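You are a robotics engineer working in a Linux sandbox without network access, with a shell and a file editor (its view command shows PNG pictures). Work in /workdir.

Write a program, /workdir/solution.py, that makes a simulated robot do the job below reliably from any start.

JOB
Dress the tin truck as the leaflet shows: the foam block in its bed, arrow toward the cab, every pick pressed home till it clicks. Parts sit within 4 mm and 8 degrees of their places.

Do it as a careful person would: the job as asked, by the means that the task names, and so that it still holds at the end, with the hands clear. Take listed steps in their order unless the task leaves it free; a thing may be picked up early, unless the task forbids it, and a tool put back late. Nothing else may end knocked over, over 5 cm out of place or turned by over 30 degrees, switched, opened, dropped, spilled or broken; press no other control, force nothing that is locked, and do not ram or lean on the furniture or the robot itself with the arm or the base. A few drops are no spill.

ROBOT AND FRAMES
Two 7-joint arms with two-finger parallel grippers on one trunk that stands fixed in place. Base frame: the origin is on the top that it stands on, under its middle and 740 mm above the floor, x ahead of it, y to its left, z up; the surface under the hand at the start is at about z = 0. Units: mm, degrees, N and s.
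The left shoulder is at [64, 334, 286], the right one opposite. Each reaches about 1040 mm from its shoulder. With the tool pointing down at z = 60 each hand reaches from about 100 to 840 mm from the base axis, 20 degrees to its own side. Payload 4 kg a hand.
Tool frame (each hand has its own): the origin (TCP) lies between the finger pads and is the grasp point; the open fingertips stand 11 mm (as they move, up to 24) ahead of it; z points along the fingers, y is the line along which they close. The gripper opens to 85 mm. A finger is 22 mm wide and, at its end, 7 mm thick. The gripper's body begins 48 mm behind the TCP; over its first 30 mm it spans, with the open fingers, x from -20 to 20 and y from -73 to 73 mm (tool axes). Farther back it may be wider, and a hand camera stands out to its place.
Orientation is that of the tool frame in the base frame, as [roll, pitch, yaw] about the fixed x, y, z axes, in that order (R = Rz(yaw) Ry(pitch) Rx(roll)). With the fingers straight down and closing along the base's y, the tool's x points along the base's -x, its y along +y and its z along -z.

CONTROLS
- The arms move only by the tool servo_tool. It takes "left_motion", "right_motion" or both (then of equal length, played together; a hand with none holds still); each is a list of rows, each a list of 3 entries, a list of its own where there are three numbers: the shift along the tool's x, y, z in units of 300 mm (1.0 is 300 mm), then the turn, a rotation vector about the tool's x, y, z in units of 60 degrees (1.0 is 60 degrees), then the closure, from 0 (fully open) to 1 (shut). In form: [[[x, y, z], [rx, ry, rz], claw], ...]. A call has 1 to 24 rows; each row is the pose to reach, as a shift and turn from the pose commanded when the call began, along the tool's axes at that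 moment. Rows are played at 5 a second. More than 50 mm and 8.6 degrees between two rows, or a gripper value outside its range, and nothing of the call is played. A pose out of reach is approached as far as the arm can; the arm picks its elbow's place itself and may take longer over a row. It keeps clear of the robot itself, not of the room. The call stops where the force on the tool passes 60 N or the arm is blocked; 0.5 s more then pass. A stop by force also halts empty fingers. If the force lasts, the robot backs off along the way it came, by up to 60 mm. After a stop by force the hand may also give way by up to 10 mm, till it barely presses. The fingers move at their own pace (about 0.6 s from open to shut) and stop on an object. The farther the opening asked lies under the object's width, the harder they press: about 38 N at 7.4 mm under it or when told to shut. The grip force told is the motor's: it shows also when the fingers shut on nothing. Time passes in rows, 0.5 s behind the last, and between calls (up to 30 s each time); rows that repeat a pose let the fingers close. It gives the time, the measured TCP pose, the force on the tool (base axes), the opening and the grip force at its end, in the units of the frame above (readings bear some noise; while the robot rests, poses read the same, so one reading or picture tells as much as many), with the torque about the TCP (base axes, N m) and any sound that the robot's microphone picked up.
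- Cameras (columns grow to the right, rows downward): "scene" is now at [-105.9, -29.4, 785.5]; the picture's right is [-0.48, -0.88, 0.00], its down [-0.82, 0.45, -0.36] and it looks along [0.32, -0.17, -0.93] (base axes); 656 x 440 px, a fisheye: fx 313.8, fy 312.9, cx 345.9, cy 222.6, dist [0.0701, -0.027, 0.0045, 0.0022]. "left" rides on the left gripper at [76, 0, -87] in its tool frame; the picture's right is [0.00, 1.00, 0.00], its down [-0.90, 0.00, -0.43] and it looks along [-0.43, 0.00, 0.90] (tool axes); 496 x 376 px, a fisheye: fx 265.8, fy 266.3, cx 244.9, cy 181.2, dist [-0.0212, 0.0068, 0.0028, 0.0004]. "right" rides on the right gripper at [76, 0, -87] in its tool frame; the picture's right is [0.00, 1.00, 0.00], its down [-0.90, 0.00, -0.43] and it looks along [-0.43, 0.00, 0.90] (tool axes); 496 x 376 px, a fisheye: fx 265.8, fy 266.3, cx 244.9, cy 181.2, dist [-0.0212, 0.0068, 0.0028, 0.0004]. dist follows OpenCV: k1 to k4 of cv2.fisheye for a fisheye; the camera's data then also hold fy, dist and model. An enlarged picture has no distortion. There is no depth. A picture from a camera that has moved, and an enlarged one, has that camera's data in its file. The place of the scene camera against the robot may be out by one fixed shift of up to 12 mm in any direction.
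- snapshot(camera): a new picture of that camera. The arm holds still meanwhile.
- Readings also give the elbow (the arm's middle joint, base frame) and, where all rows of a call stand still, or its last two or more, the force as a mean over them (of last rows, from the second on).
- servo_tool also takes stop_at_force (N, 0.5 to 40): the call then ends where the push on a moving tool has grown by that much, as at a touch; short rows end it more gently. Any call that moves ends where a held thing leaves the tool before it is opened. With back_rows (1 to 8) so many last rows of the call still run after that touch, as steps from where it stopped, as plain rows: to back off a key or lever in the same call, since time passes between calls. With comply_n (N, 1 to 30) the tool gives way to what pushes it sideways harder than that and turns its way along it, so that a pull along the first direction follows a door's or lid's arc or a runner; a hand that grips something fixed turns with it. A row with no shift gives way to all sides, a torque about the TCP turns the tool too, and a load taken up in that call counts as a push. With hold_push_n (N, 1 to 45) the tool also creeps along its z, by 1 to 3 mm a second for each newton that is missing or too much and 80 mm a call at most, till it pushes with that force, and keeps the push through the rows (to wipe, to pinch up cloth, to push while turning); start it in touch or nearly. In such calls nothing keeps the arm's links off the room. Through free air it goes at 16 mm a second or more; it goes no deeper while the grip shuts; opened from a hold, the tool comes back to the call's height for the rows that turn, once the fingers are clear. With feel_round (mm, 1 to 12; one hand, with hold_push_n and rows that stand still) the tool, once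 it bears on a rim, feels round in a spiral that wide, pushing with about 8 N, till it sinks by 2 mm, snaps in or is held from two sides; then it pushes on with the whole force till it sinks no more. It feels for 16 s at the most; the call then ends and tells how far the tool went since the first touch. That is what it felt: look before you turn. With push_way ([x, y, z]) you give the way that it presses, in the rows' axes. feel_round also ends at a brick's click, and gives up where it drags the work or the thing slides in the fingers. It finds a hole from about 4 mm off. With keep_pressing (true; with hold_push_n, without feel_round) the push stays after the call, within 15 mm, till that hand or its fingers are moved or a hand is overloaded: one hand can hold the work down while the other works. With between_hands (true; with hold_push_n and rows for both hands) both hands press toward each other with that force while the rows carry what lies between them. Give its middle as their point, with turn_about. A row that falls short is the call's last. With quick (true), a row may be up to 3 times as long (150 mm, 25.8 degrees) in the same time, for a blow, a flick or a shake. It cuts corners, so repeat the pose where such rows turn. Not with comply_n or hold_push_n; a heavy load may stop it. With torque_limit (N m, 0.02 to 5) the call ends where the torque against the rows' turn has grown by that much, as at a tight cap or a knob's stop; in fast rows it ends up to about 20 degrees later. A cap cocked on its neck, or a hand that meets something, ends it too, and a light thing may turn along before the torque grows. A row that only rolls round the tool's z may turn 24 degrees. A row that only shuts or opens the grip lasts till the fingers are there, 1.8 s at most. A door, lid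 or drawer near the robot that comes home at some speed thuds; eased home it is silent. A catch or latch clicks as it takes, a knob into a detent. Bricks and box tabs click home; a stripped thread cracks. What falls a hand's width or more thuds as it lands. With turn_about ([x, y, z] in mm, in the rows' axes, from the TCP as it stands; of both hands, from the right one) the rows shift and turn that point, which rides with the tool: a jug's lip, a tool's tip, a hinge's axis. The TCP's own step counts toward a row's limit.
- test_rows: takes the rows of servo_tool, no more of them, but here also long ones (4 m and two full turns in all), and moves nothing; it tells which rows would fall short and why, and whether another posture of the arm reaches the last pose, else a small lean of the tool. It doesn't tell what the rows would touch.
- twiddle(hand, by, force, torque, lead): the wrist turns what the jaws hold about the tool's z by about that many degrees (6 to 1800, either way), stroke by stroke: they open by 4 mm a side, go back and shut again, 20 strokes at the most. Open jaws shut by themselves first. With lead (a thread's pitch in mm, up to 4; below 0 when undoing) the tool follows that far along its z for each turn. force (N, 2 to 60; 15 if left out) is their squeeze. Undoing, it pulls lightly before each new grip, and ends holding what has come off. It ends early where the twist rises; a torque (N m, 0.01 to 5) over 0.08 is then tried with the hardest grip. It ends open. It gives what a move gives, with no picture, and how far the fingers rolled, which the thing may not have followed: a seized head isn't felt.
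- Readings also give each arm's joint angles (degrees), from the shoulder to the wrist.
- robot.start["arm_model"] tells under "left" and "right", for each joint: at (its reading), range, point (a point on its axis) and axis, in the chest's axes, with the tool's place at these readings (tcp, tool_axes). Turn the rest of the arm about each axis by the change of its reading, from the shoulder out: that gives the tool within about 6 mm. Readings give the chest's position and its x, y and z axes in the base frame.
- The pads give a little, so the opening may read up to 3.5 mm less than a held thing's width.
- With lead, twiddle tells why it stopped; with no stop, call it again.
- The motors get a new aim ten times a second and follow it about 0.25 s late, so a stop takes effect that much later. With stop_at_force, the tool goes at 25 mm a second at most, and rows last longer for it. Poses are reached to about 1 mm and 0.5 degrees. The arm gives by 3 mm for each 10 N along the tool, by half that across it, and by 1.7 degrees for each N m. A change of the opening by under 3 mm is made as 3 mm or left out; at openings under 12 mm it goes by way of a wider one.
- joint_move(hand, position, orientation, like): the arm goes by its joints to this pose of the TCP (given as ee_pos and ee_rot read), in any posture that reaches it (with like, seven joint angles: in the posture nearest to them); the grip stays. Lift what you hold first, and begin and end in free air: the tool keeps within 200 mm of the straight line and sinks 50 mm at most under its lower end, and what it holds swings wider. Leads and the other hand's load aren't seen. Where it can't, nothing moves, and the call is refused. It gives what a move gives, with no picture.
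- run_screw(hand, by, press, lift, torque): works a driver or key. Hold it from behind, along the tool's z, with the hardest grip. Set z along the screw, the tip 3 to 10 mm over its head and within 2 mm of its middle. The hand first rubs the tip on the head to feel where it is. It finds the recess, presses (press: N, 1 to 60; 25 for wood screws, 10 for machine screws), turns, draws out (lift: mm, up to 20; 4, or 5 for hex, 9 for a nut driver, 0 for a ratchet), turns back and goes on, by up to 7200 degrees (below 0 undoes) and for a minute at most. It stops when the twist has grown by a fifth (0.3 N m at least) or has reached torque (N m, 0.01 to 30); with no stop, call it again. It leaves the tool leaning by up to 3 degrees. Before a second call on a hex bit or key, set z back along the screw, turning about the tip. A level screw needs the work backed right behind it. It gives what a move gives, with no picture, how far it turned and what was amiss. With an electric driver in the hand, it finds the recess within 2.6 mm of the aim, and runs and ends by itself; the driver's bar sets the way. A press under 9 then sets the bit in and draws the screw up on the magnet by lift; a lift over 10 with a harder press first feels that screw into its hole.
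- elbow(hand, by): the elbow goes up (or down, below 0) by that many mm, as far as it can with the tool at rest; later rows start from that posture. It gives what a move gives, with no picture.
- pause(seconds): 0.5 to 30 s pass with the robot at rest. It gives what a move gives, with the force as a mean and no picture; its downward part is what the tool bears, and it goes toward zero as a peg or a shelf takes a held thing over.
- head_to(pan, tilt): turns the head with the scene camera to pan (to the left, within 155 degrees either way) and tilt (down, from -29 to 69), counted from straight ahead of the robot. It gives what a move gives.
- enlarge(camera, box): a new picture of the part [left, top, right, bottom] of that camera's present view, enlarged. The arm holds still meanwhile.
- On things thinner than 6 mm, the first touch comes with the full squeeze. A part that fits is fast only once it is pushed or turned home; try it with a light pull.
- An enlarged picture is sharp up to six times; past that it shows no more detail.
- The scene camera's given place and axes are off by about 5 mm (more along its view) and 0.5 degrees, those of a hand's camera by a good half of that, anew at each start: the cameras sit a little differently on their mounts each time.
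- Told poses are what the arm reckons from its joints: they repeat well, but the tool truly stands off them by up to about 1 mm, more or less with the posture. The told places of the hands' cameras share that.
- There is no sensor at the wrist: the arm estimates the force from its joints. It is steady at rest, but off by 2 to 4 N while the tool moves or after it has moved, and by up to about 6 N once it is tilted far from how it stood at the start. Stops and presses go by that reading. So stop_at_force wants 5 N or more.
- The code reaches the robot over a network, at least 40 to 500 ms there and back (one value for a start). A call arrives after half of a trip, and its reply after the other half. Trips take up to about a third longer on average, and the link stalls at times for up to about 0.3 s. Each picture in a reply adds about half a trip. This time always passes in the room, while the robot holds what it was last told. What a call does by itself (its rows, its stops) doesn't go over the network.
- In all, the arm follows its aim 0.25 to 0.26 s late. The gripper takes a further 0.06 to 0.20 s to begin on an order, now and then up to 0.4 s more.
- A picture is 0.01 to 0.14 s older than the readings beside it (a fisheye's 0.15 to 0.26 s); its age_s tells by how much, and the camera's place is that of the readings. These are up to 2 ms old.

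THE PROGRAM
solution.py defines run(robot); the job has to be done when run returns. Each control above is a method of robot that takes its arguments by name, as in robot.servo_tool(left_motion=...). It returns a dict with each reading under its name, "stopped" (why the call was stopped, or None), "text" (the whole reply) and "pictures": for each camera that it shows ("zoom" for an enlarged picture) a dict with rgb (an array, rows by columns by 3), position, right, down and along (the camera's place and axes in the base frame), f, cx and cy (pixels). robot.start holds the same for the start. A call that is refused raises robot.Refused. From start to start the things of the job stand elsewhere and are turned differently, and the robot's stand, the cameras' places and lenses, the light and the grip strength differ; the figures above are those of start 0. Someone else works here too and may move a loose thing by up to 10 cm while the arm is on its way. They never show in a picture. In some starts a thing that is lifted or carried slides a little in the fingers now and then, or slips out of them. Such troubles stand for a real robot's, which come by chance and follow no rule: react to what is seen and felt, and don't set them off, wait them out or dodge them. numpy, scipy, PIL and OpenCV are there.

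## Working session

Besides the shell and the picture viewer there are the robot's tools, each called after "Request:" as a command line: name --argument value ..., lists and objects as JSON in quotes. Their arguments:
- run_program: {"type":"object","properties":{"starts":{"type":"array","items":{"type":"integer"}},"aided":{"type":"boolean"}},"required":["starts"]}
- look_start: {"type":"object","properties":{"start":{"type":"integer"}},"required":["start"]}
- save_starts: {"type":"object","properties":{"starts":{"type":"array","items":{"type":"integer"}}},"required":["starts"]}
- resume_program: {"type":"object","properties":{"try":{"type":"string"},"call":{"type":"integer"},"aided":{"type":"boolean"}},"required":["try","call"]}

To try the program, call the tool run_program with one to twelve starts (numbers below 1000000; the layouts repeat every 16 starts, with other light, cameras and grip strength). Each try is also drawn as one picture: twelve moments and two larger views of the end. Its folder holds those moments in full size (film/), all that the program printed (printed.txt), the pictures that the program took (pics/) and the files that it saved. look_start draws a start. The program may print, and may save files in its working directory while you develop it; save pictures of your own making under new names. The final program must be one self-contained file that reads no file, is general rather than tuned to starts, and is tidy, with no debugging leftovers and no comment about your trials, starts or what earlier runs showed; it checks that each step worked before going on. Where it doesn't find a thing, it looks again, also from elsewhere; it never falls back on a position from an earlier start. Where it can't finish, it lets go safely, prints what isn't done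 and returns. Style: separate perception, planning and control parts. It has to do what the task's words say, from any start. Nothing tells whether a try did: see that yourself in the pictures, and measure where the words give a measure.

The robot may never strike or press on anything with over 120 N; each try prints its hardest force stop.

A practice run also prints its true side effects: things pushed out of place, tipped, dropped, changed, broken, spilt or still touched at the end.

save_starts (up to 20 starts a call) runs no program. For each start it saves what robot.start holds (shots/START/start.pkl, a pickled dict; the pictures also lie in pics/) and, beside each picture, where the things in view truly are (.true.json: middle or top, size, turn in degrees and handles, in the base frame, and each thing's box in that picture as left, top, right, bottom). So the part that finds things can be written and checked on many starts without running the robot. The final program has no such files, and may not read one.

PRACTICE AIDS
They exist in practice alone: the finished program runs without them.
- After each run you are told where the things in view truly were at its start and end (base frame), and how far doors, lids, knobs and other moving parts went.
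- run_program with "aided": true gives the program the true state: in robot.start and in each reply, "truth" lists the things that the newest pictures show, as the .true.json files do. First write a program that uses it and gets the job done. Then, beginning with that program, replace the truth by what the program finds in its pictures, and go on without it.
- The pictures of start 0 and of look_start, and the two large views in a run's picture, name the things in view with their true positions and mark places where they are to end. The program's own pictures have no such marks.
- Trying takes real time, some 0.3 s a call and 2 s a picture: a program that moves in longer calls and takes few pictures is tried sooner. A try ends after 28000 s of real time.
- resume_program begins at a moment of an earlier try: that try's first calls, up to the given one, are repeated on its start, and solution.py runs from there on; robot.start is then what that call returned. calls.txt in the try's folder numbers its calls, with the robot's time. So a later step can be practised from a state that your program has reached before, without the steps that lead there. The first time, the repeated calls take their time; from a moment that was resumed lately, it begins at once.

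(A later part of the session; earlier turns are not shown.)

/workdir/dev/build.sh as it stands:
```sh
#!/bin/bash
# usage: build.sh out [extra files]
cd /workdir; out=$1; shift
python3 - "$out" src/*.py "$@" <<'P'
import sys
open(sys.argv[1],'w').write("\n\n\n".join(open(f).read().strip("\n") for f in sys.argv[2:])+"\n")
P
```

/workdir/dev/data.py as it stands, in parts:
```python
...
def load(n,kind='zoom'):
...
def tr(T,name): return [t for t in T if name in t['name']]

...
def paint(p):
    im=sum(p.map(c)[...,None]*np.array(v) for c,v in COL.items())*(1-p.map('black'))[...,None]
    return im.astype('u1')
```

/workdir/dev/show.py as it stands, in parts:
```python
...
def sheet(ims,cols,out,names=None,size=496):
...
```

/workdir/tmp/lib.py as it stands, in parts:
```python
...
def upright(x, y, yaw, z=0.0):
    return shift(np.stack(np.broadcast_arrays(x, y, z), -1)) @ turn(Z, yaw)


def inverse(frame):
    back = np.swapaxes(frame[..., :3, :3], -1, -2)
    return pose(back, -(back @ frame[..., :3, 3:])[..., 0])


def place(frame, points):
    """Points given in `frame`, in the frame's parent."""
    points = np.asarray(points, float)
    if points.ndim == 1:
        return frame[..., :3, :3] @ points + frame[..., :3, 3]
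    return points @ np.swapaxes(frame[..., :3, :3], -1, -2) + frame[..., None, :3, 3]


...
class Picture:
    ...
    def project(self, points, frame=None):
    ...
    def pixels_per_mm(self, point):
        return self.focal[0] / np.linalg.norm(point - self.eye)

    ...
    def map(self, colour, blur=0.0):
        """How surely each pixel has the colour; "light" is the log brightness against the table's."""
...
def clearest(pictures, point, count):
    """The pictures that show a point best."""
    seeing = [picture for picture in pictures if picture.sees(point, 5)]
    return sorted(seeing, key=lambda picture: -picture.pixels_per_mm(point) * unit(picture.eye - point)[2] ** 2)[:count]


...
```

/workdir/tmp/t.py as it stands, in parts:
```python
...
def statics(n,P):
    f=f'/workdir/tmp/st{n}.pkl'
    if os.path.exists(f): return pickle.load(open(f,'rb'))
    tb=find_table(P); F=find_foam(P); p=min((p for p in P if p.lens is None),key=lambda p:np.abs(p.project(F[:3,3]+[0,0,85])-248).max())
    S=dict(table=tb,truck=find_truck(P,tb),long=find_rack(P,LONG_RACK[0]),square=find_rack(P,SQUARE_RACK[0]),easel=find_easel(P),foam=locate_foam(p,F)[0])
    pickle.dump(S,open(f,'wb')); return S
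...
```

```bash
cd /workdir && cat src/50_world.py src/52_views.py src/60_control.py dev/d1.py dev/data.py dev/fake.py tmp/t.py dev/show.py dev/sv.py
```

```text
# =============================================================================
# Planning: obstacles and routes
# =============================================================================

class World:
    """What the arms must keep clear of: the table, the wall, and named groups of boxes and balls."""

    def __init__(self, boxes=(), balls=()):
        self.boxes, self.balls = dict(boxes), dict(balls)    # name: (frame, boxes) and name: balls

    def without(self, *names):
        return World(*({name: item for name, item in group.items() if name not in names}
                       for group in (self.boxes, self.balls)))

    def plus(self, **balls):
        return World(self.boxes, {**self.balls, **balls})

    def gaps(self, balls, enough=60.0, table=True):
        """Each ball's distance to the nearest obstacle, up to `enough`."""
        flat = balls.reshape(-1, 4).astype(np.float32)
        points, radius = flat[:, :3], flat[:, 3]
        gap = np.minimum(WALL_Y - points[:, 1], radius + enough)
        if table:
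            gap = np.minimum(gap, points[:, 2])
        reach = (radius + enough) ** 2
        for frame, boxes in self.boxes.values():
            local = place(inverse(frame), points).astype(np.float32)
            near = np.flatnonzero(outside_box(local, boxes[:, 0::2].min(0), boxes[:, 1::2].max(0)) < reach)
            for box in boxes:
                gap[near] = np.minimum(gap[near], box_distance(local[near], box[0::2], box[1::2]))
        for group in self.balls.values():
            low, high = (group[:, :3] - group[:, 3:]).min(0), (group[:, :3] + group[:, 3:]).max(0)
            near = np.flatnonzero(outside_box(points, low, high) < reach)
            for part in np.array_split(near, len(near) // 8000 + 1):
                gap[part] = np.minimum(gap[part], (cdist(points[part], group[:, :3]) - group[:, 3]).min(1))
        return (gap - radius).reshape(balls.shape[:-1])

    def room(self, balls, enough=60.0, table=True):
        return self.gaps(balls, enough, table).min(-1)


def outside_box(points, low, high):
    """Squared distance of points from a box."""
    over = points - np.clip(points, low.astype(points.dtype), high.astype(points.dtype))
    return np.einsum("ij,ij->i", over, over)


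def box_distance(points, low, high):
    over = np.maximum(low - points, points - high)
    return np.linalg.norm(np.maximum(over, 0), axis=1) + np.minimum(over.max(1), 0)


def ball_room(some, others):
    """Distance between two sets of balls, for stacks of them."""
    a, b = some[..., :3], others[..., :3]
    square = (a * a).sum(-1)[..., :, None] + (b * b).sum(-1)[..., None, :] - 2 * a @ np.swapaxes(b, -1, -2)
    return (np.sqrt(np.maximum(square, 0)) - some[..., :, None, 3] - others[..., None, :, 3]).min((-1, -2))


def link_room(world, hand, joints):
    """Room round the arm's links, and between the gripper and the arm that carries it."""
    tool, links = arm_balls(hand, joints)
    bulk = place_balls(tool, HAND_BULK)
    own = np.minimum(ball_room(bulk, links[..., :5, :]), ball_room(links[..., 9:, :], column_balls(hand)))
    return np.minimum(world.without(hand + " column").room(links), own + 10)


def reachable(world, hand, tools, joint_margin=4.0, link_margin=15.0):
    """Which tool poses the arm can take, and its joint angles there."""
    joints = posture(hand, tools)
    wrist = tools[..., :3, 3] - HAND_LENGTH * tools[..., :3, 2] - SHOULDER[hand]
    good = np.array((joint_room(joints) > joint_margin) & (np.hypot(wrist[..., 0], wrist[..., 1]) > 90))
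    good[good] = link_room(world, hand, joints[good]) > link_margin
    return good, joints


def effort(start, joints):
    """Roughly the seconds that it takes from one posture to another."""
    change = np.abs(joints - start)
    return (change.max(-1) + 0.3 * change.sum(-1)) / 60


def plan_route(world, hand, start, goal, balls, margin=30.0):
    """Tool poses along a free way between two postures; `balls` are the gripper and its load."""
    def room(joints):
        tools = forward(hand, joints)[0]
        return np.minimum(world.room(place_balls(tools, balls), margin + 1), link_room(world, hand, joints))

    def leg(a, b, step):
        return np.linspace(a, b, int(np.abs(a - b).max() / step) + 2)

    def is_free(corners):
        joints = np.vstack([leg(a, b, 2.5) for a, b in zip(corners, corners[1:])])
        wanted = np.minimum(margin, np.minimum(first + 0.5 * np.abs(joints - start).max(1),
                                               last + 0.5 * np.abs(joints - goal).max(1)) - 3)
        return all((room(joints[k::4]) >= wanted[k::4]).all() for k in range(min(4, len(joints))))

    def detours():
        yield []
        ends = forward(hand, np.array([start, goal]))[0]
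        for rise in (70, 150, 240):
            raised = posture(hand, shift(rise * Z) @ ends)
            raised += 360 * np.round((np.array([start, goal]) - raised) / 360)
            raised = [joints for joints in raised if joint_room(joints) > 0]
            yield from ([joints] for joints in raised)
            yield raised
        random = np.random.default_rng(0)
        vias = start + (goal - start) * random.random((600, 7)) + random.normal(size=(600, 7)) * DETOUR_SPREAD
        vias = vias[(joint_room(vias) > 3) & reachable(world, hand, forward(hand, vias)[0])[0]]
        vias = vias[room(vias) >= margin]
        vias = vias[np.argsort(effort(start, vias) + effort(goal, vias))][:60]
        out = [via for via in vias if is_free([start, via])]
        back = [via for via in vias if is_free([via, goal])]
        pairs = sorted(((a, b) for a in out for b in back),
                       key=lambda pair: effort(start, pair[0]) + effort(*pair) + effort(pair[1], goal))
        yield from map(list, pairs[:80])

    first, last = room(np.array([start, goal]))
    for vias in detours():
        corners = [start, *vias, goal]
        if is_free(corners):
            return forward(hand, np.vstack([leg(a, b, 0.5) for a, b in zip(corners, corners[1:])]))[0]
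    raise Setback(f"no free way for the {hand} arm")
def looking_poses(spot, directions, distance):
    """Tool poses, at all rolls, whose camera sees `spot` from `directions` in the free part of its picture."""
    eyes = frame_along(-unit(directions), spot + unit(directions) * distance)
    frames = eyes[:, None] @ turn(Z, np.arange(0, 360, 15.0))
    return (frames @ inverse(CAMERA_MOUNT @ turn(X, FREE_VIEW_TILT))).reshape(-1, 4, 4)


def directions_round(leans, step=30):
    """Unit vectors that lean from the vertical by these angles, to all sides."""
    return np.vstack([(turn(Z, np.arange(0, 360, step if lean else 360.0)) @ turn(Y, lean))[:, :3, 2]
                      for lean in leans])


def best_pose(world, hand, start, tools, costs, balls, margin=25.0):
    """The cheapest of the tool poses that is free and within reach, or None."""
    good, joints = reachable(world, hand, tools, 8.0, margin)
    costs = costs + effort(start, joints) + 0.05 * np.maximum(0, 25 - joint_room(joints))
    order = np.flatnonzero(good)[np.argsort(costs[good])]
    for part in np.array_split(order, len(order) // 60 + 1):
        free = part[world.room(place_balls(tools[part], balls)) > margin]
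        if len(free):
            return tools[free[0]]
    return None
# =============================================================================
# Control: the arms, the grippers and the cameras
# =============================================================================

class Arms:
    """Moves the robot and keeps its latest readings."""

    ROW_MM, ROW_DEGREES, ROWS_PER_CALL = 46.0, 8.0, 20

    def __init__(self, robot):
        self.robot, self.reading, self.sounds = robot, dict(robot.start), []
        self.claw = {hand: 0.0 for hand in HANDS}
        self.cameras = {hand: Camera(hand) for hand in HANDS}

    def call(self, control, **arguments):
        try:
            reply = getattr(self.robot, control)(**arguments)
        except self.robot.Refused as refusal:
            raise Setback(f"{control} was refused: {refusal}") from refusal
        self.reading.update(reply)
        if reply.get("heard"):
            self.sounds.append(str(reply["heard"]))
        return reply

    def tool(self, hand):
        rotation = Rotation.from_euler("xyz", self.reading[hand + "_ee_rot"], degrees=True)
        return pose(rotation.as_matrix(), self.reading[hand + "_ee_pos"])

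    def joints(self, hand):
        return np.array(self.reading[hand + "_joint angles"], float)

    def plain_joints(self, hand):
        """The elbow-up posture that the arm's present one stands for."""
        plain, true = posture(hand, self.tool(hand)), self.joints(hand)
        plain[4:] += 360 * np.round((true[4:] - plain[4:]) / 360)
        return plain

    def gap(self, hand):
        return float(self.reading[hand + "_finger_gap"])

    def force(self, hand):
        return np.array(self.reading[hand + "_wrist_force"], float)

    def play(self, hand, tools, **options):
        """One row for each tool pose. Tells whether the call was stopped."""
        steps = inverse(self.tool(hand)) @ np.asarray(tools)
        turns = Rotation.from_matrix(steps[:, :3, :3]).as_rotvec(degrees=True)
        rows = [[(step[:3, 3] / 300).tolist(), (vector / 60).tolist(), self.claw[hand]]
                for step, vector in zip(steps, turns)]
        return bool(self.call("servo_tool", **{hand + "_motion": rows}, **options)["stopped"])

    def follow(self, hand, way, row_mm=ROW_MM, **options):
        """Follow closely spaced tool poses. Tells whether the move was stopped."""
        distance, angle = apart(way[:-1], way[1:])
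        progress = np.append(0, np.cumsum(np.maximum(distance / row_mm, angle / self.ROW_DEGREES)))
        marks = np.linspace(0, progress[-1], int(progress[-1] * 1.08) + 2)[1:]
        rows = way[np.minimum(np.searchsorted(progress, marks), len(way) - 1)]
        rows[-1] = way[-1]
        for part in np.array_split(rows, -(-len(rows) // self.ROWS_PER_CALL)):
            if self.play(hand, part, **options):
                return True
            distance, angle = apart(self.tool(hand), part[-1])
            if distance > 12 or angle > 4:
                return True
        return False

    def slide(self, hand, *goals, row_mm=30.0, **options):
        """Go in straight lines through the poses. Tells whether the move was stopped."""
        corners = [self.tool(hand), *goals]
        way = np.vstack([between(a, b, np.linspace(0, 1, 400)) for a, b in zip(corners, corners[1:])])
        return self.follow(hand, way, row_mm, **options)

    def travel(self, world, hand, goal, balls):
        """Go to a tool pose by a free way."""
        for _ in range(3):
            self.follow(hand, plan_route(world, hand, self.plain_joints(hand), posture(hand, goal), balls))
            if abs(swivel_of(hand, self.joints(hand))) > 20:
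                self.call("elbow", hand=hand, by=200)
            distance, angle = apart(self.tool(hand), goal)
            if distance < 5 and angle < 2:
                return
        raise Setback(f"the {hand} arm did not get to its goal")

    def set_gap(self, hand, gap):
        self.claw[hand] = float(np.clip(1 - gap / FULL_GAP, 0, 1))
        self.play(hand, [self.tool(hand)] * 2)
        return self.gap(hand)

    def snapshot(self, hand):
        return Picture(self.call("snapshot", camera=hand)["pictures"][hand], self.cameras[hand], self.tool(hand))

    def enlarge(self, hand, box):
        reply = self.call("enlarge", camera=hand, box=[int(round(edge)) for edge in box])
        return Picture(reply["pictures"]["zoom"], self.cameras[hand], self.tool(hand))
import pickle,time
def run(robot):
    A=Arms(robot); out=[]
    def world(hand):
        o=OTHER[hand]; t,l=arm_balls(o,A.joints(o))
        return World({'all':(np.eye(4),np.array([[-300,800,-1100,400,0,270.]]))},{'mast':HEAD_MAST,'left column':column_balls('left'),'right column':column_balls('right'),'other':np.vstack([l,place_balls(t,hand_balls(85))])})
    def look(hand,x,y):
        d=directions_round([0,10,20,30]); T=looking_poses(np.array([x,y,0.]),d,510)
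        g=best_pose(world(hand),hand,A.plain_joints(hand),T,np.repeat(angle_between(d,Z)*0.3,24),hand_balls(85))
        t0=A.reading['time_s']; q0=A.joints(hand)
        try: A.travel(world(hand),hand,g,hand_balls(85))
        except Setback as e: print('!!',e)

        for kind in ('full','zoom'):
            r=robot.snapshot(camera=hand) if kind=='full' else robot.enlarge(camera=hand,box=[130,0,360,230])
            out.append(dict(r['pictures'][hand if kind=='full' else 'zoom'],camera=hand,tool=A.tool(hand),kind=kind,truth=r['truth']))
    for x,y in ((500,-80),(500,160),(210,150)): look('left',x,y)
    for x,y in ((160,-760),(160,-540),(470,-760),(470,-540),(500,-310),(240,-310),(150,-90)): look('right',x,y)
    pickle.dump(out,open('s.pkl','wb'))
import sys,pickle,glob,json,numpy as np,cv2
sys.path[:0]=['/workdir','/workdir/dev']
import subprocess; subprocess.run(['/workdir/dev/build.sh','/workdir/tmp/lib.py']); sys.path.insert(0,'/workdir/tmp')
from lib import *
import lib
from show import sheet
def load(n,kind='zoom'):
    f=glob.glob(f'/workdir/runs/01[23]_start{n}/s.pkl')[0]; D=pickle.load(open(f,'rb'))
    C={c:Camera(c) for c in HANDS}
    T=[]
    for d in D:
        for t in d['truth']:
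            if 'size' in t and not any(u['name']==t['name'] and np.linalg.norm(np.subtract(u['centre'],t['centre']))<8 for u in T): T.append(t)
    for c in HANDS: C[c].grey=table_grey([Picture(d,C[c],d['tool']) for d in D if d['kind']=='zoom' and d['camera']==c])
    return [Picture(d,C[d['camera']],d['tool']) for d in D if kind in(d['kind'],'all')],T
def tr(T,name): return [t for t in T if name in t['name']]

COL=dict(grey=(90,90,90),tin=(230,230,230),cream=(150,230,255),wood=(40,70,120),orange=(0,140,255),yellow=(0,255,255),red=(0,0,255),pink=(200,150,255),purple=(180,0,180),stem=(0,130,0),foam=(200,255,0))
def paint(p):
    im=sum(p.map(c)[...,None]*np.array(v) for c,v in COL.items())*(1-p.map('black'))[...,None]
    return im.astype('u1')
import sys,pickle,numpy as np,time
sys.path.insert(0,'/workdir')
import solution as S
from scipy.spatial.transform import Rotation as Rot
class Fake:
    class Refused(Exception): pass
    def __init__(s,n): s.start=pickle.load(open(f'/workdir/shots/{n}/start.pkl','rb')); s.r=dict(s.start); s.n=0
    def servo_tool(s,**k):
        h='left' if 'left_motion' in k else 'right'; rows=k[h+'_motion']
        T=S.pose(Rot.from_euler('xyz',s.r[h+'_ee_rot'],degrees=True).as_matrix(),s.r[h+'_ee_pos']); prev=T
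        for r in rows:
            U=T@S.nudge(np.r_[np.array(r[0])*300,np.array(r[1])*60]); d,a=S.apart(prev,U); assert d<50 and a<8.6,(d,a); prev=U
        s.r[h+'_ee_pos']=U[:3,3]; s.r[h+'_ee_rot']=Rot.from_matrix(U[:3,:3]).as_euler('xyz',degrees=True); s.r[h+'_joint angles']=S.posture(h,U); s.r['time_s']+=0.2*len(rows)+.6
        return s.r
    def elbow(s,**k): return s.r
    def snapshot(s,camera): return dict(s.start,truth=[])
    def enlarge(s,camera,box): return dict(pictures={'zoom':{}},truth=[])
if __name__=='__main__':
    import os; os.chdir('/workdir/tmp')
    for n in sys.argv[1:]:
        t=time.time(); S.run(Fake(int(n))); print(time.time()-t)
import sys,time; sys.path.insert(0,'/workdir/dev')
from data import *
import os
def statics(n,P):
    f=f'/workdir/tmp/st{n}.pkl'
    if os.path.exists(f): return pickle.load(open(f,'rb'))
    tb=find_table(P); F=find_foam(P); p=min((p for p in P if p.lens is None),key=lambda p:np.abs(p.project(F[:3,3]+[0,0,85])-248).max())
    S=dict(table=tb,truck=find_truck(P,tb),long=find_rack(P,LONG_RACK[0]),square=find_rack(P,SQUARE_RACK[0]),easel=find_easel(P),foam=locate_foam(p,F)[0])
    pickle.dump(S,open(f,'wb')); return S
if __name__=='__main__':
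  for n in (map(int,sys.argv[1:]) if sys.argv[1:] else range(16,32)):
    P,T=load(n,'all'); S=statics(n,P); t0=time.time()
    W=World(dict(truck=(S['truck'],TRUCK_BOXES),easel=(S['easel'],EASEL_BOXES),foam=(S['foam'],FOAM_BOXES),long=(S['long'],LONG_RACK),square=(S['square'],SQUARE_RACK)),dict(mast=HEAD_MAST))
    got=[]
    def plausible(x):
        b=np.array([[*x,0.]])
        return over_table(S['table'],x[0],x[1],-25) and W.without('long','square').room(b,table=False)>3 and all(ball_room(p.balls,b)>4 for p in got)
    line=[]
    for kind in [PURPLE,PINK,YELLOW,ORANGE,RED,GREEN,CREAM,SIGN]:
        c=sum(k is kind for k,_ in LEAFLET); F=find_picks(kind,c,P,plausible,2.5); got+=F
        for p in F:
            tt=tr(T,kind.name); L={CREAM:77,PINK:82}.get(kind,kind.top+kind.foot); mid=place(p.frame,(L/2-kind.foot)*Z)
            t=min(tt,key=lambda t:np.linalg.norm(t['centre']-mid)) if tt else None
            e=np.linalg.norm(t['centre']-mid) if t else -1; dt=angle_between(p.frame[:3,2],Z)-t['tilt'] if t else 0
            line.append('%s %.2f'%(kind.name[:3],p.score)+(' [e%.0f dt%.0f t%d]'%(e,dt,t['tilt'] if t else -1) if e>8 or abs(dt)>10 or not t else ''))
        if len(F)<c: line.append('MISS '+kind.name)
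        for p in P: p.maps={k:v for k,v in p.maps.items() if k=='cells' or k[0]=='stem'}
    print(n,', '.join(line),round(time.time()-t0))
import pickle,sys,cv2,numpy as np
def sheet(ims,cols,out,names=None,size=496):
    T=[]
    for i,im in enumerate(ims):
        s=size/max(im.shape[:2]); im=cv2.resize(im,None,fx=s,fy=s,interpolation=cv2.INTER_AREA if s<1 else cv2.INTER_CUBIC)
        t=np.zeros((size,size,3),np.uint8); t[:im.shape[0],:im.shape[1]]=im[:size,:size]
        if names: cv2.putText(t,str(names[i]),(4,16),0,0.55,(0,255,255),1,cv2.LINE_AA)
        T.append(t)
    while len(T)%cols: T.append(np.zeros_like(T[0]))
    cv2.imwrite(out,np.vstack([np.hstack(T[i:i+cols]) for i in range(0,len(T),cols)]))
if __name__=='__main__':
    P=pickle.load(open(sys.argv[1],'rb'))
    sheet([p['rgb'][...,::-1].copy() for p in P.values()],4,'tmp/o.png',list(P))
import sys,pickle; sys.path.insert(0,'/workdir/dev')
from show import sheet
P=[p for p in pickle.load(open(sys.argv[1],'rb')) if p['kind']==sys.argv[2]]
sheet([p['rgb'][...,::-1].copy() for p in P],4,'tmp/o.png',list(range(len(P))))
```

```bash
cd /workdir && ls runs shots | head -60; ls runs/012_start16 runs/012_start16/pics | head -40; cat > tmp/list.py <<'E'
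import sys; sys.path.insert(0,'/workdir/dev')
from data import *
for n in range(16,32):
    P,T=load(n,'zoom')
    print(n,' | '.join('%s (%d,%d,%d) t%d'%(t['name'].replace('blossom','').replace('pumpkin','').replace('pick','').strip()[:9],*t['centre'],t.get('tilt',0)) for t in T if any(k in t['name'] for k in ('blossom','pumpkin','leaf ','sign')) and 'leaflet' not in t['name']))
print(T)
E
export OMP_NUM_THREADS=1 OPENBLAS_NUM_THREADS=1; python3 tmp/list.py
```

```text
runs:
002_start1
003_start2
004_start2
005_start2
006_start6
007_start6
008_start6
009_start6
010_start6
011_start0
011_start1
011_start2
011_start3
011_start4
011_start5
012_start22
012_start25
012_start26
012_start30
013_start16
013_start17
013_start18
013_start19
013_start20
013_start21
013_start23
013_start24
013_start27
013_start28
013_start29
013_start31

shots:
0
1
10
11
12
13
14
15
2
3
4
5
6
7
8
9
16 orange (290,-412,23) t90 | orange (502,217,23) t90 | purple (542,-373,23) t90 | purple (594,-12,23) t90 | yellow (467,-428,23) t90 | short red (392,-406,6) t92 | short red (438,98,6) t92 | tall gree (192,-519,6) t91 | tall gree (611,-435,6) t91 | pink (208,-698,27) t84 | cream (591,67,26) t96 | black sig (266,-591,69) t0
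17 orange (488,-116,23) t90 | orange (503,16,23) t90 | purple (339,-616,23) t90 | purple (502,-353,23) t90 | yellow (392,-356,23) t90 | short red (119,-557,6) t92 | short red (402,256,6) t92 | tall gree (213,-531,43) t88 | tall gree (148,-634,6) t91 | pink (134,-487,28) t96 | cream (392,161,26) t96 | black sig (197,-550,69) t0
18 orange (491,-356,16) t65 | orange (498,234,23) t90 | purple (462,-629,23) t90 | purple (528,-230,23) t90 | yellow (529,-92,23) t90 | short red (314,-408,6) t92 | short red (307,195,6) t92 | tall gree (243,-659,6) t91 | tall gree (249,-429,6) t91 | pink (161,-493,27) t84 | cream (544,35,26) t96 | black sig (255,-549,69) t0
19 orange (408,-316,34) t12 | orange (481,26,23) t90 | purple (119,-694,23) t90 | purple (226,145,23) t90 | yellow (471,-262,32) t135 | short red (120,-568,6) t92 | short red (500,-129,6) t92 | tall gree (385,-387,6) t91 | tall gree (281,-380,6) t91 | pink (122,-485,27) t84 | cream (501,-320,26) t96 | black sig (197,-550,69) t0
20 orange (543,-27,23) t90 | orange (560,-129,23) t90 | purple (150,-561,23) t90 | purple (317,153,23) t90 | yellow (555,-254,23) t90 | short red (416,-656,6) t92 | short red (471,179,6) t92 | tall gree (206,-686,6) t91 | tall gree (431,-329,6) t91 | pink (258,-721,27) t84 | cream (551,-391,26) t96 | black sig (247,-550,69) t0
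21 orange (380,-394,23) t90 | orange (579,-113,23) t90 | purple (544,-359,23) t90 | purple (481,239,23) t90 | yellow (567,-224,23) t90 | short red (245,-755,6) t92 | short red (329,122,6) t92 | tall gree (210,-535,6) t91 | tall gree (595,-426,5) t92 | pink (372,-550,51) t0 | cream (597,59,26) t96 | black sig (297,-550,69) t0
22 orange (509,-359,23) t90 | orange (584,-104,23) t90 | purple (221,-550,23) t90 | purple (586,-248,23) t90 | yellow (492,-202,41) t0 | short red (239,-676,6) t92 | short red (520,241,6) t92 | tall gree (404,-643,6) t91 | tall gree (245,-423,6) t91 | pink (380,-366,27) t84 | cream (607,1,26) t96 | black sig (308,-511,69) t0
23 orange (406,-263,41) t0 | orange (495,-181,23) t90 | purple (338,-891,33) t136 | purple (486,17,23) t90 | yellow (278,-402,23) t90 | short red (396,-343,6) t92 | short red (415,152,6) t92 | tall gree (382,-676,6) t91 | tall gree (487,-305,6) t91 | pink (150,-715,27) t84 | cream (451,-104,24) t84 | black sig (197,-550,69) t0
24 orange (493,-333,23) t90 | orange (251,144,23) t90 | purple (421,-356,23) t90 | purple (504,-142,23) t90 | yellow (507,-239,23) t90 | short red (206,-398,6) t92 | short red (375,-60,32) t119 | tall gree (162,-733,6) t91 | tall gree (320,-705,6) t91 | pink (103,-534,27) t84 | cream (410,-138,49) t0 | black sig (211,-541,69) t0
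25 orange (585,-76,23) t90 | orange (578,129,23) t90 | purple (244,-589,23) t90 | purple (435,203,23) t90 | yellow (530,-398,23) t90 | short red (476,-746,6) t92 | short red (585,27,6) t92 | tall gree (252,-163,6) t91 | tall gree (366,-373,89) t16 | pink (295,-690,27) t84 | cream (597,-167,26) t96 | black sig (313,-504,69) t0
26 orange (622,-203,23) t90 | orange (487,202,23) t90 | purple (189,-396,23) t90 | purple (564,-165,23) t90 | yellow (550,-366,23) t90 | short red (198,-716,6) t92 | short red (447,-94,53) t43 | tall gree (364,-745,6) t91 | tall gree (442,-693,6) t91 | pink (357,-413,33) t137 | cream (574,-28,27) t104 | black sig (297,-550,69) t0
27 orange (558,-71,23) t90 | orange (446,276,23) t90 | purple (549,-317,23) t90 | purple (558,-175,23) t90 | yellow (494,-25,41) t3 | short red (381,-585,6) t92 | short red (387,254,6) t92 | tall gree (413,-344,6) t91 | tall gree (237,-647,6) t91 | pink (158,-399,23) t57 | cream (529,81,26) t96 | black sig (211,-456,69) t0
28 orange (363,-405,32) t135 | orange (511,-174,23) t90 | purple (338,-649,23) t90 | purple (402,161,23) t90 | yellow (483,-363,23) t90 | short red (115,-539,6) t92 | short red (411,231,6) t92 | tall gree (194,-707,6) t91 | tall gree (377,-384,6) t91 | pink (189,-443,51) t7 | cream (526,-78,31) t137 | black sig (197,-550,69) t0
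29 orange (271,-361,23) t90 | orange (370,221,23) t90 | purple (541,-382,23) t90 | purple (550,102,23) t90 | yellow (526,-253,23) t90 | short red (422,-605,6) t92 | short red (440,54,78) t0 | tall gree (18,-149,6) t91 | tall gree (228,-670,6) t91 | pink (154,-629,27) t84 | cream (510,-52,26) t96 | black sig (247,-500,69) t0
30 orange (553,-363,23) t90 | orange (515,184,23) t90 | purple (261,-701,23) t90 | purple (593,-161,23) t90 | yellow (587,-7,23) t90 | short red (461,-82,6) t92 | tall gree (297,-475,99) t0 | tall gree (217,-639,6) t91 | pink (360,-696,27) t84 | cream (589,-275,26) t96 | black sig (297,-550,69) t0 | short red (315,-332,6) t92
31 orange (473,-654,23) t90 | orange (550,-131,23) t90 | purple (286,-416,23) t90 | purple (528,-294,23) t90 | yellow (453,-351,23) t90 | short red (274,-659,78) t0 | short red (515,34,6) t92 | tall gree (323,-728,6) t91 | tall gree (195,-398,6) t91 | pink (249,-733,28) t96 | cream (538,222,26) t96 | black sig (197,-586,69) t0
[{'name': 'bare tin truck', 'centre': [295.0, -143.0, 124.0], 'size': [435.0, 187.0, 180.0], 'yaw': 90.0, 'tilt': 0, 'foot_top_z': [34.0, 214.0]}, {'name': 'floral foam block', 'centre': [416.0, -474.0, 56.0], 'size': [162.0, 107.0, 112.0], 'yaw': 177.0, 'tilt': 0, 'foot_top_z': [0.0, 112.0]}, {'name': 'orange blossom pick', 'centre': [473.0, -654.0, 23.0], 'size': [45.0, 45.0, 70.0], 'yaw': -136.0, 'tilt': 90, 'foot_top_z': [0.0, 45.0]}, {'name': 'orange blossom pick', 'centre': [550.0, -131.0, 23.0], 'size': [45.0, 45.0, 70.0], 'yaw': 70.0, 'tilt': 90, 'foot_top_z': [0.0, 45.0]}, {'name': 'purple blossom pick', 'centre': [286.0, -416.0, 23.0], 'size': [45.0, 45.0, 70.0], 'yaw': 5.0, 'tilt': 90, 'foot_top_z': [-5.0, 50.0]}, {'name': 'purple blossom pick', 'centre': [528.0, -294.0, 23.0], 'size': [45.0, 45.0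, 70.0], 'yaw': 131.0, 'tilt': 90, 'foot_top_z': [0.0, 45.0]}, {'name': 'yellow blossom pick', 'centre': [453.0, -351.0, 23.0], 'size': [45.0, 45.0, 70.0], 'yaw': -42.0, 'tilt': 90, 'foot_top_z': [0.0, 45.0]}, {'name': 'short red leaf pick', 'centre': [274.0, -659.0, 78.0], 'size': [43.0, 14.0, 144.0], 'yaw': 91.0, 'tilt': 0, 'foot_top_z': [6.0, 150.0]}, {'name': 'short red leaf pick', 'centre': [515.0, 34.0, 6.0], 'size': [43.0, 14.0, 144.0], 'yaw': -160.0, 'tilt': 92, 'foot_top_z': [-4.0, 15.0]}, {'name': 'tall green leaf pick', 'centre': [323.0, -728.0, 6.0], 'size': [43.0, 14.0, 186.0], 'yaw': -110.0, 'tilt': 91, 'foot_top_z': [-3.0, 15.0]}, {'name': 'tall green leaf pick', 'centre': [195.0, -398.0, 6.0], 'size': [43.0, 14.0, 186.0], 'yaw': 27.0, 'tilt': 91, 'foot_top_z': [-9.0, 21.0]}, {'name': 'pink pumpkin pick', 'centre': [249.0, -733.0, 28.0], 'size': [56.0, 56.0, 82.0], 'yaw': 31.0, 'tilt': 96, 'foot_top_z': [-10.0, 66.0]}, {'name': 'cream pumpkin pick', 'centre': [538.0, 222.0, 26.0], 'size': [50.0, 50.0, 77.0], 'yaw': -89.0, 'tilt': 96, 'foot_top_z': [-12.0, 64.0]}, {'name': 'black sign pick', 'centre': [197.0, -586.0, 69.0], 'size': [66.0, 9.0, 118.0], 'yaw': 91.0, 'tilt': 0, 'foot_top_z': [10.0, 128.0]}, {'name': 'truck leaflet', 'centre': [25.0, -656.0, 133.0], 'size': [420.0, 193.0, 265.0], 'yaw': 93.0, 'tilt': 0, 'foot_top_z': [0.0, 265.0]}, {'name': 'square pick rack', 'centre': [234.0, -585.0, 17.0], 'size': [200.0, 125.0, 34.0], 'yaw': 91.0, 'tilt': 0, 'foot_top_z': [0.0, 34.0]}]ls: cannot access 'runs/012_start16': No such file or directory
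ls: cannot access 'runs/012_start16/pics': No such file or directory
```

View /workdir/start0/pics/000_scene.png

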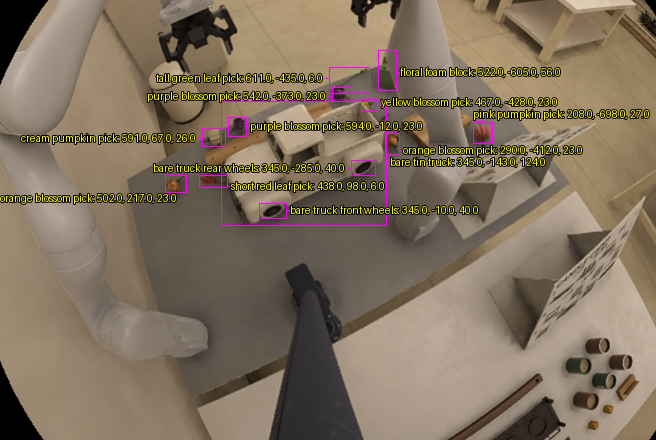

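```bash
cd /workdir && export OMP_NUM_THREADS=1 OPENBLAS_NUM_THREADS=1; python3 dev/sv.py runs/012_start30/s.pkl zoom
```

```text
(no output)
```

View /workdir/tmp/o.png

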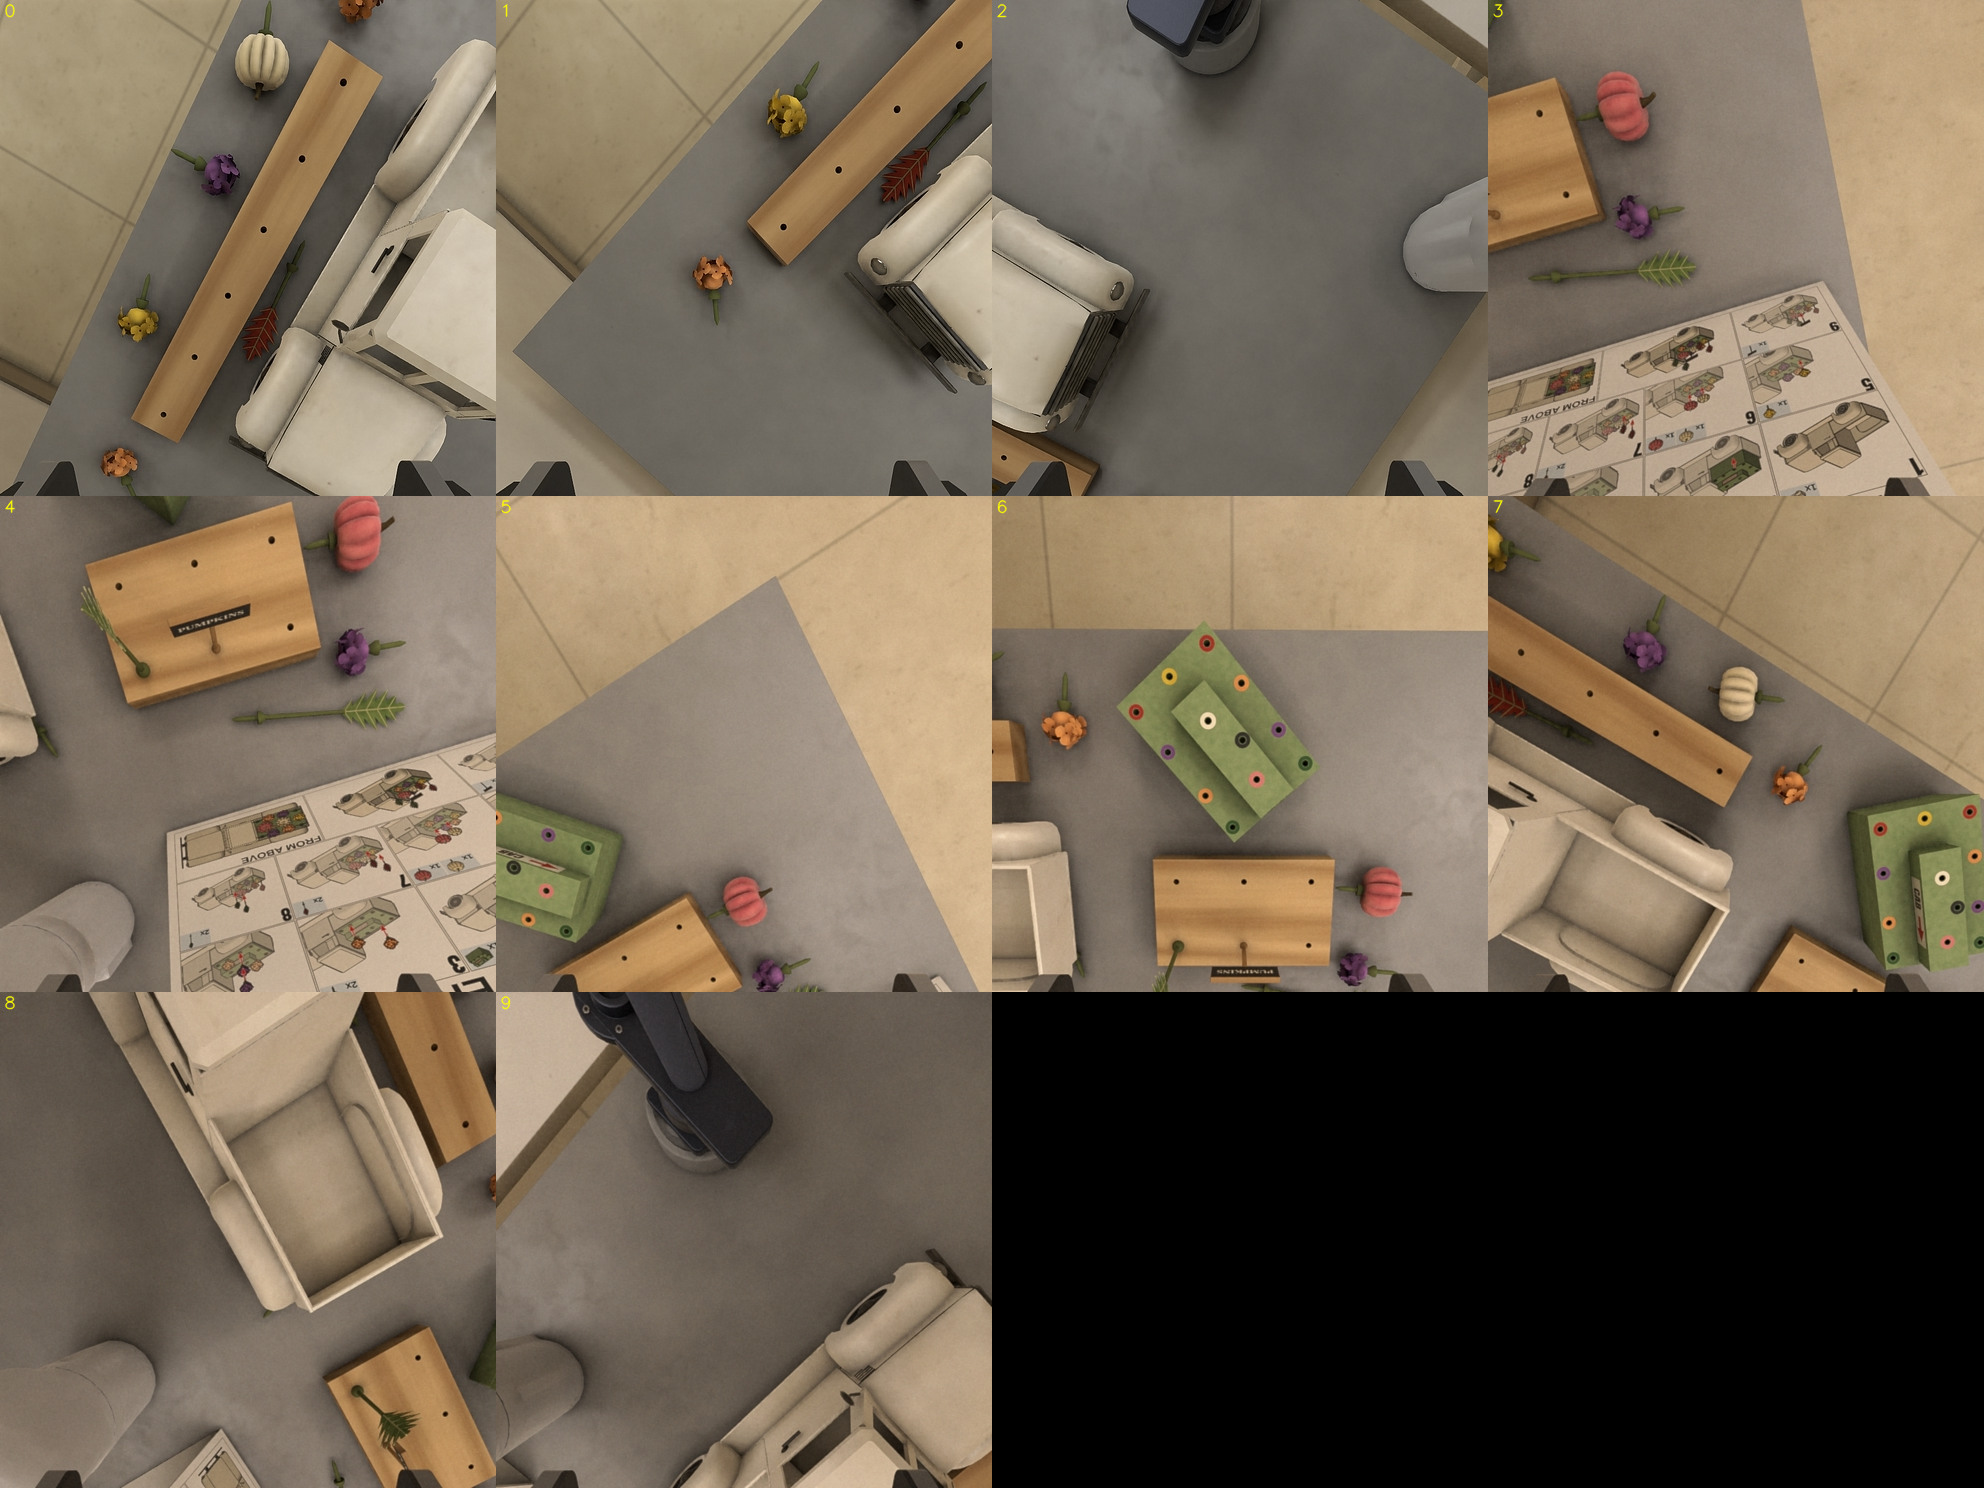

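```bash
cd /workdir && export OMP_NUM_THREADS=1 OPENBLAS_NUM_THREADS=1; cat > tmp/u.py <<'E'
import sys; sys.path[:0]=['/workdir/dev','/workdir/tmp']
from data import *
from t import statics
ims=[]
for n in (16,19,26,29,30,31,25,24):
    P,T=load(n,'all'); S=statics(n,P)
    for name in ['sign']:
        t=tr(T,name)[0]; c=np.array(t['centre'])+[0,0,15]
        for p in clearest(P,c,2):
            u=p.project(c); r=int(70*p.pixels_per_mm(c))
            for im in (p.rgb[...,::-1],paint(p)):
                ims.append(cv2.getRectSubPix(np.ascontiguousarray(im),(2*r,2*r),tuple(map(float,u))))
sheet(ims,8,'tmp/o.png',size=220)
for n in range(16,32):
    P,T=load(n,'zoom'); S=statics(n,P)
    for t in T:
        if t['name'].endswith('pick') and t['tilt']<8:
            for r in ('long','square'):
                R=tr(T,r+' pick rack'); 
                if R:
                    F=upright(*R[0]['centre'][:2],R[0]['yaw']); l=place(inverse(F),np.array(t['centre']))
                    if abs(l[1])<60 and abs(l[0])<220: print(n,t['name'],r,l.round(),round(t['yaw']-R[0]['yaw']))
E
python3 tmp/u.py
```

```text
16 black sign pick square [ 0. 37. 69.] 0
17 black sign pick square [ 0. 38. 69.] 0
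18 black sign pick square [-0. 37. 69.] 0
19 black sign pick square [ 0. 38. 69.] 0
20 black sign pick square [-0. 38. 69.] 0
21 pink pumpkin pick square [  0. -37.  51.] 0
21 black sign pick square [ 0. 38. 69.] 0
22 black sign pick square [-0. 37. 69.] 0
23 orange blossom pick long [-187.    1.   41.] 0
23 black sign pick square [ 0. 38. 69.] 0
24 black sign pick square [-0. 37. 69.] 0
25 black sign pick square [ 0. 37. 69.] 0
26 black sign pick square [ 0. 38. 69.] 0
27 yellow blossom pick long [ 25. -34.  41.] -8
27 black sign pick square [-1. 37. 69.] 0
28 pink pumpkin pick square [107.  46.  51.] 12
28 black sign pick square [ 0. 38. 69.] 0
29 short red leaf pick long [113.   1.  78.] -44
29 black sign pick square [ 0. 38. 69.] 0
30 tall green leaf pick square [75. 38. 99.] -76
30 black sign pick square [ 0. 38. 69.] 0
31 short red leaf pick square [-75. -39.  78.] 0
31 black sign pick square [-0. 37. 69.] 0
```

View /workdir/tmp/o.png

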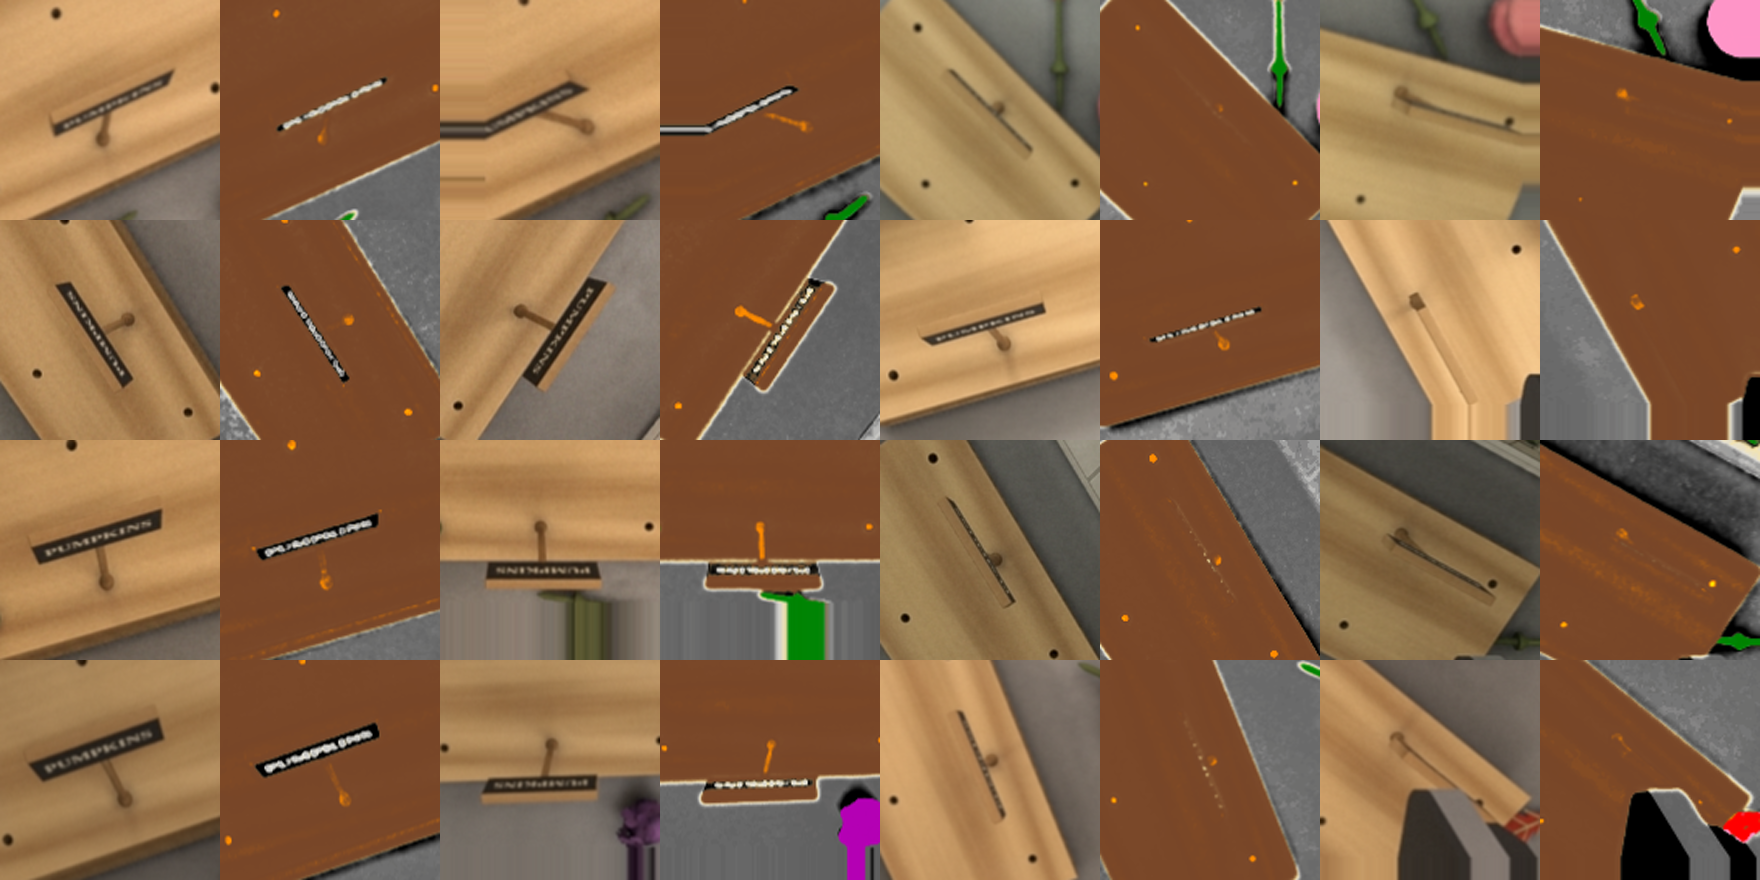

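```bash
cd /workdir && export OMP_NUM_THREADS=1 OPENBLAS_NUM_THREADS=1; python3 - <<'E'
import pickle,glob
for f in glob.glob('runs/00*/p.pkl')+glob.glob('runs/01*/p.pkl'):
    P=pickle.load(open(f,'rb')); print(f,list(P))
E
sed -n 1,12p runs/013_start31/calls.txt | cut -c1-200; ls runs/013_start31
```

```text
runs/008_start6/p.pkl ['held', 'held2', 'R0', 'R1', 'R2', 'R3', 'R4', 'R5', 'R6', 'R7', 'R8', 'R9', 'L10', 'L11', 'L12', 'L13', 'L14']
runs/007_start6/p.pkl ['side', 'side2', 'front', 'front85', 'front45', 'front20', 'front0', 'side0', 'signback', 'wall', 'wall2', 'scene']
runs/005_start2/p.pkl ['foam', 'foam2', 'purple', 'green', 'sign', 'pink', 'red', 'bed', 'orange', 'yellow', 'cream']
runs/009_start6/p.pkl ['g', 'own', 'obs', 'obs3', 'obs2', 'obs4']
runs/010_start6/p.pkl ['own', 'obs', 'own2', 'obs2', 'obs3', 'obs4']
1 4.2 s servo_tool
2 8.2 s servo_tool
3 8.5 s snapshot
4 8.9 s enlarge
5 11.8 s servo_tool
6 12.0 s snapshot
7 12.5 s enlarge
8 16.4 s servo_tool
9 16.6 s snapshot
10 17.0 s enlarge
11 18.9 s servo_tool
12 19.2 s snapshot
calls.txt
film
film.png
pics
printed.txt
s.pkl
solution.py
```

```bash
cd /workdir && export OMP_NUM_THREADS=1 OPENBLAS_NUM_THREADS=1; python3 - <<'E'
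import sys; sys.path[:0]=['/workdir/dev']
from data import *
ims=[]
for f,ks in (('runs/005_start2/p.pkl',['sign','green','red','bed']),('runs/007_start6/p.pkl',['signback']),('runs/008_start6/p.pkl',['R1','R5','L11'])):
    P=pickle.load(open(f,'rb'))
    for k in ks: ims.append(P[k]['rgb'][...,::-1].copy())
sheet(ims,4,'tmp/o.png',size=440)
E
```

```text
(no output)
```

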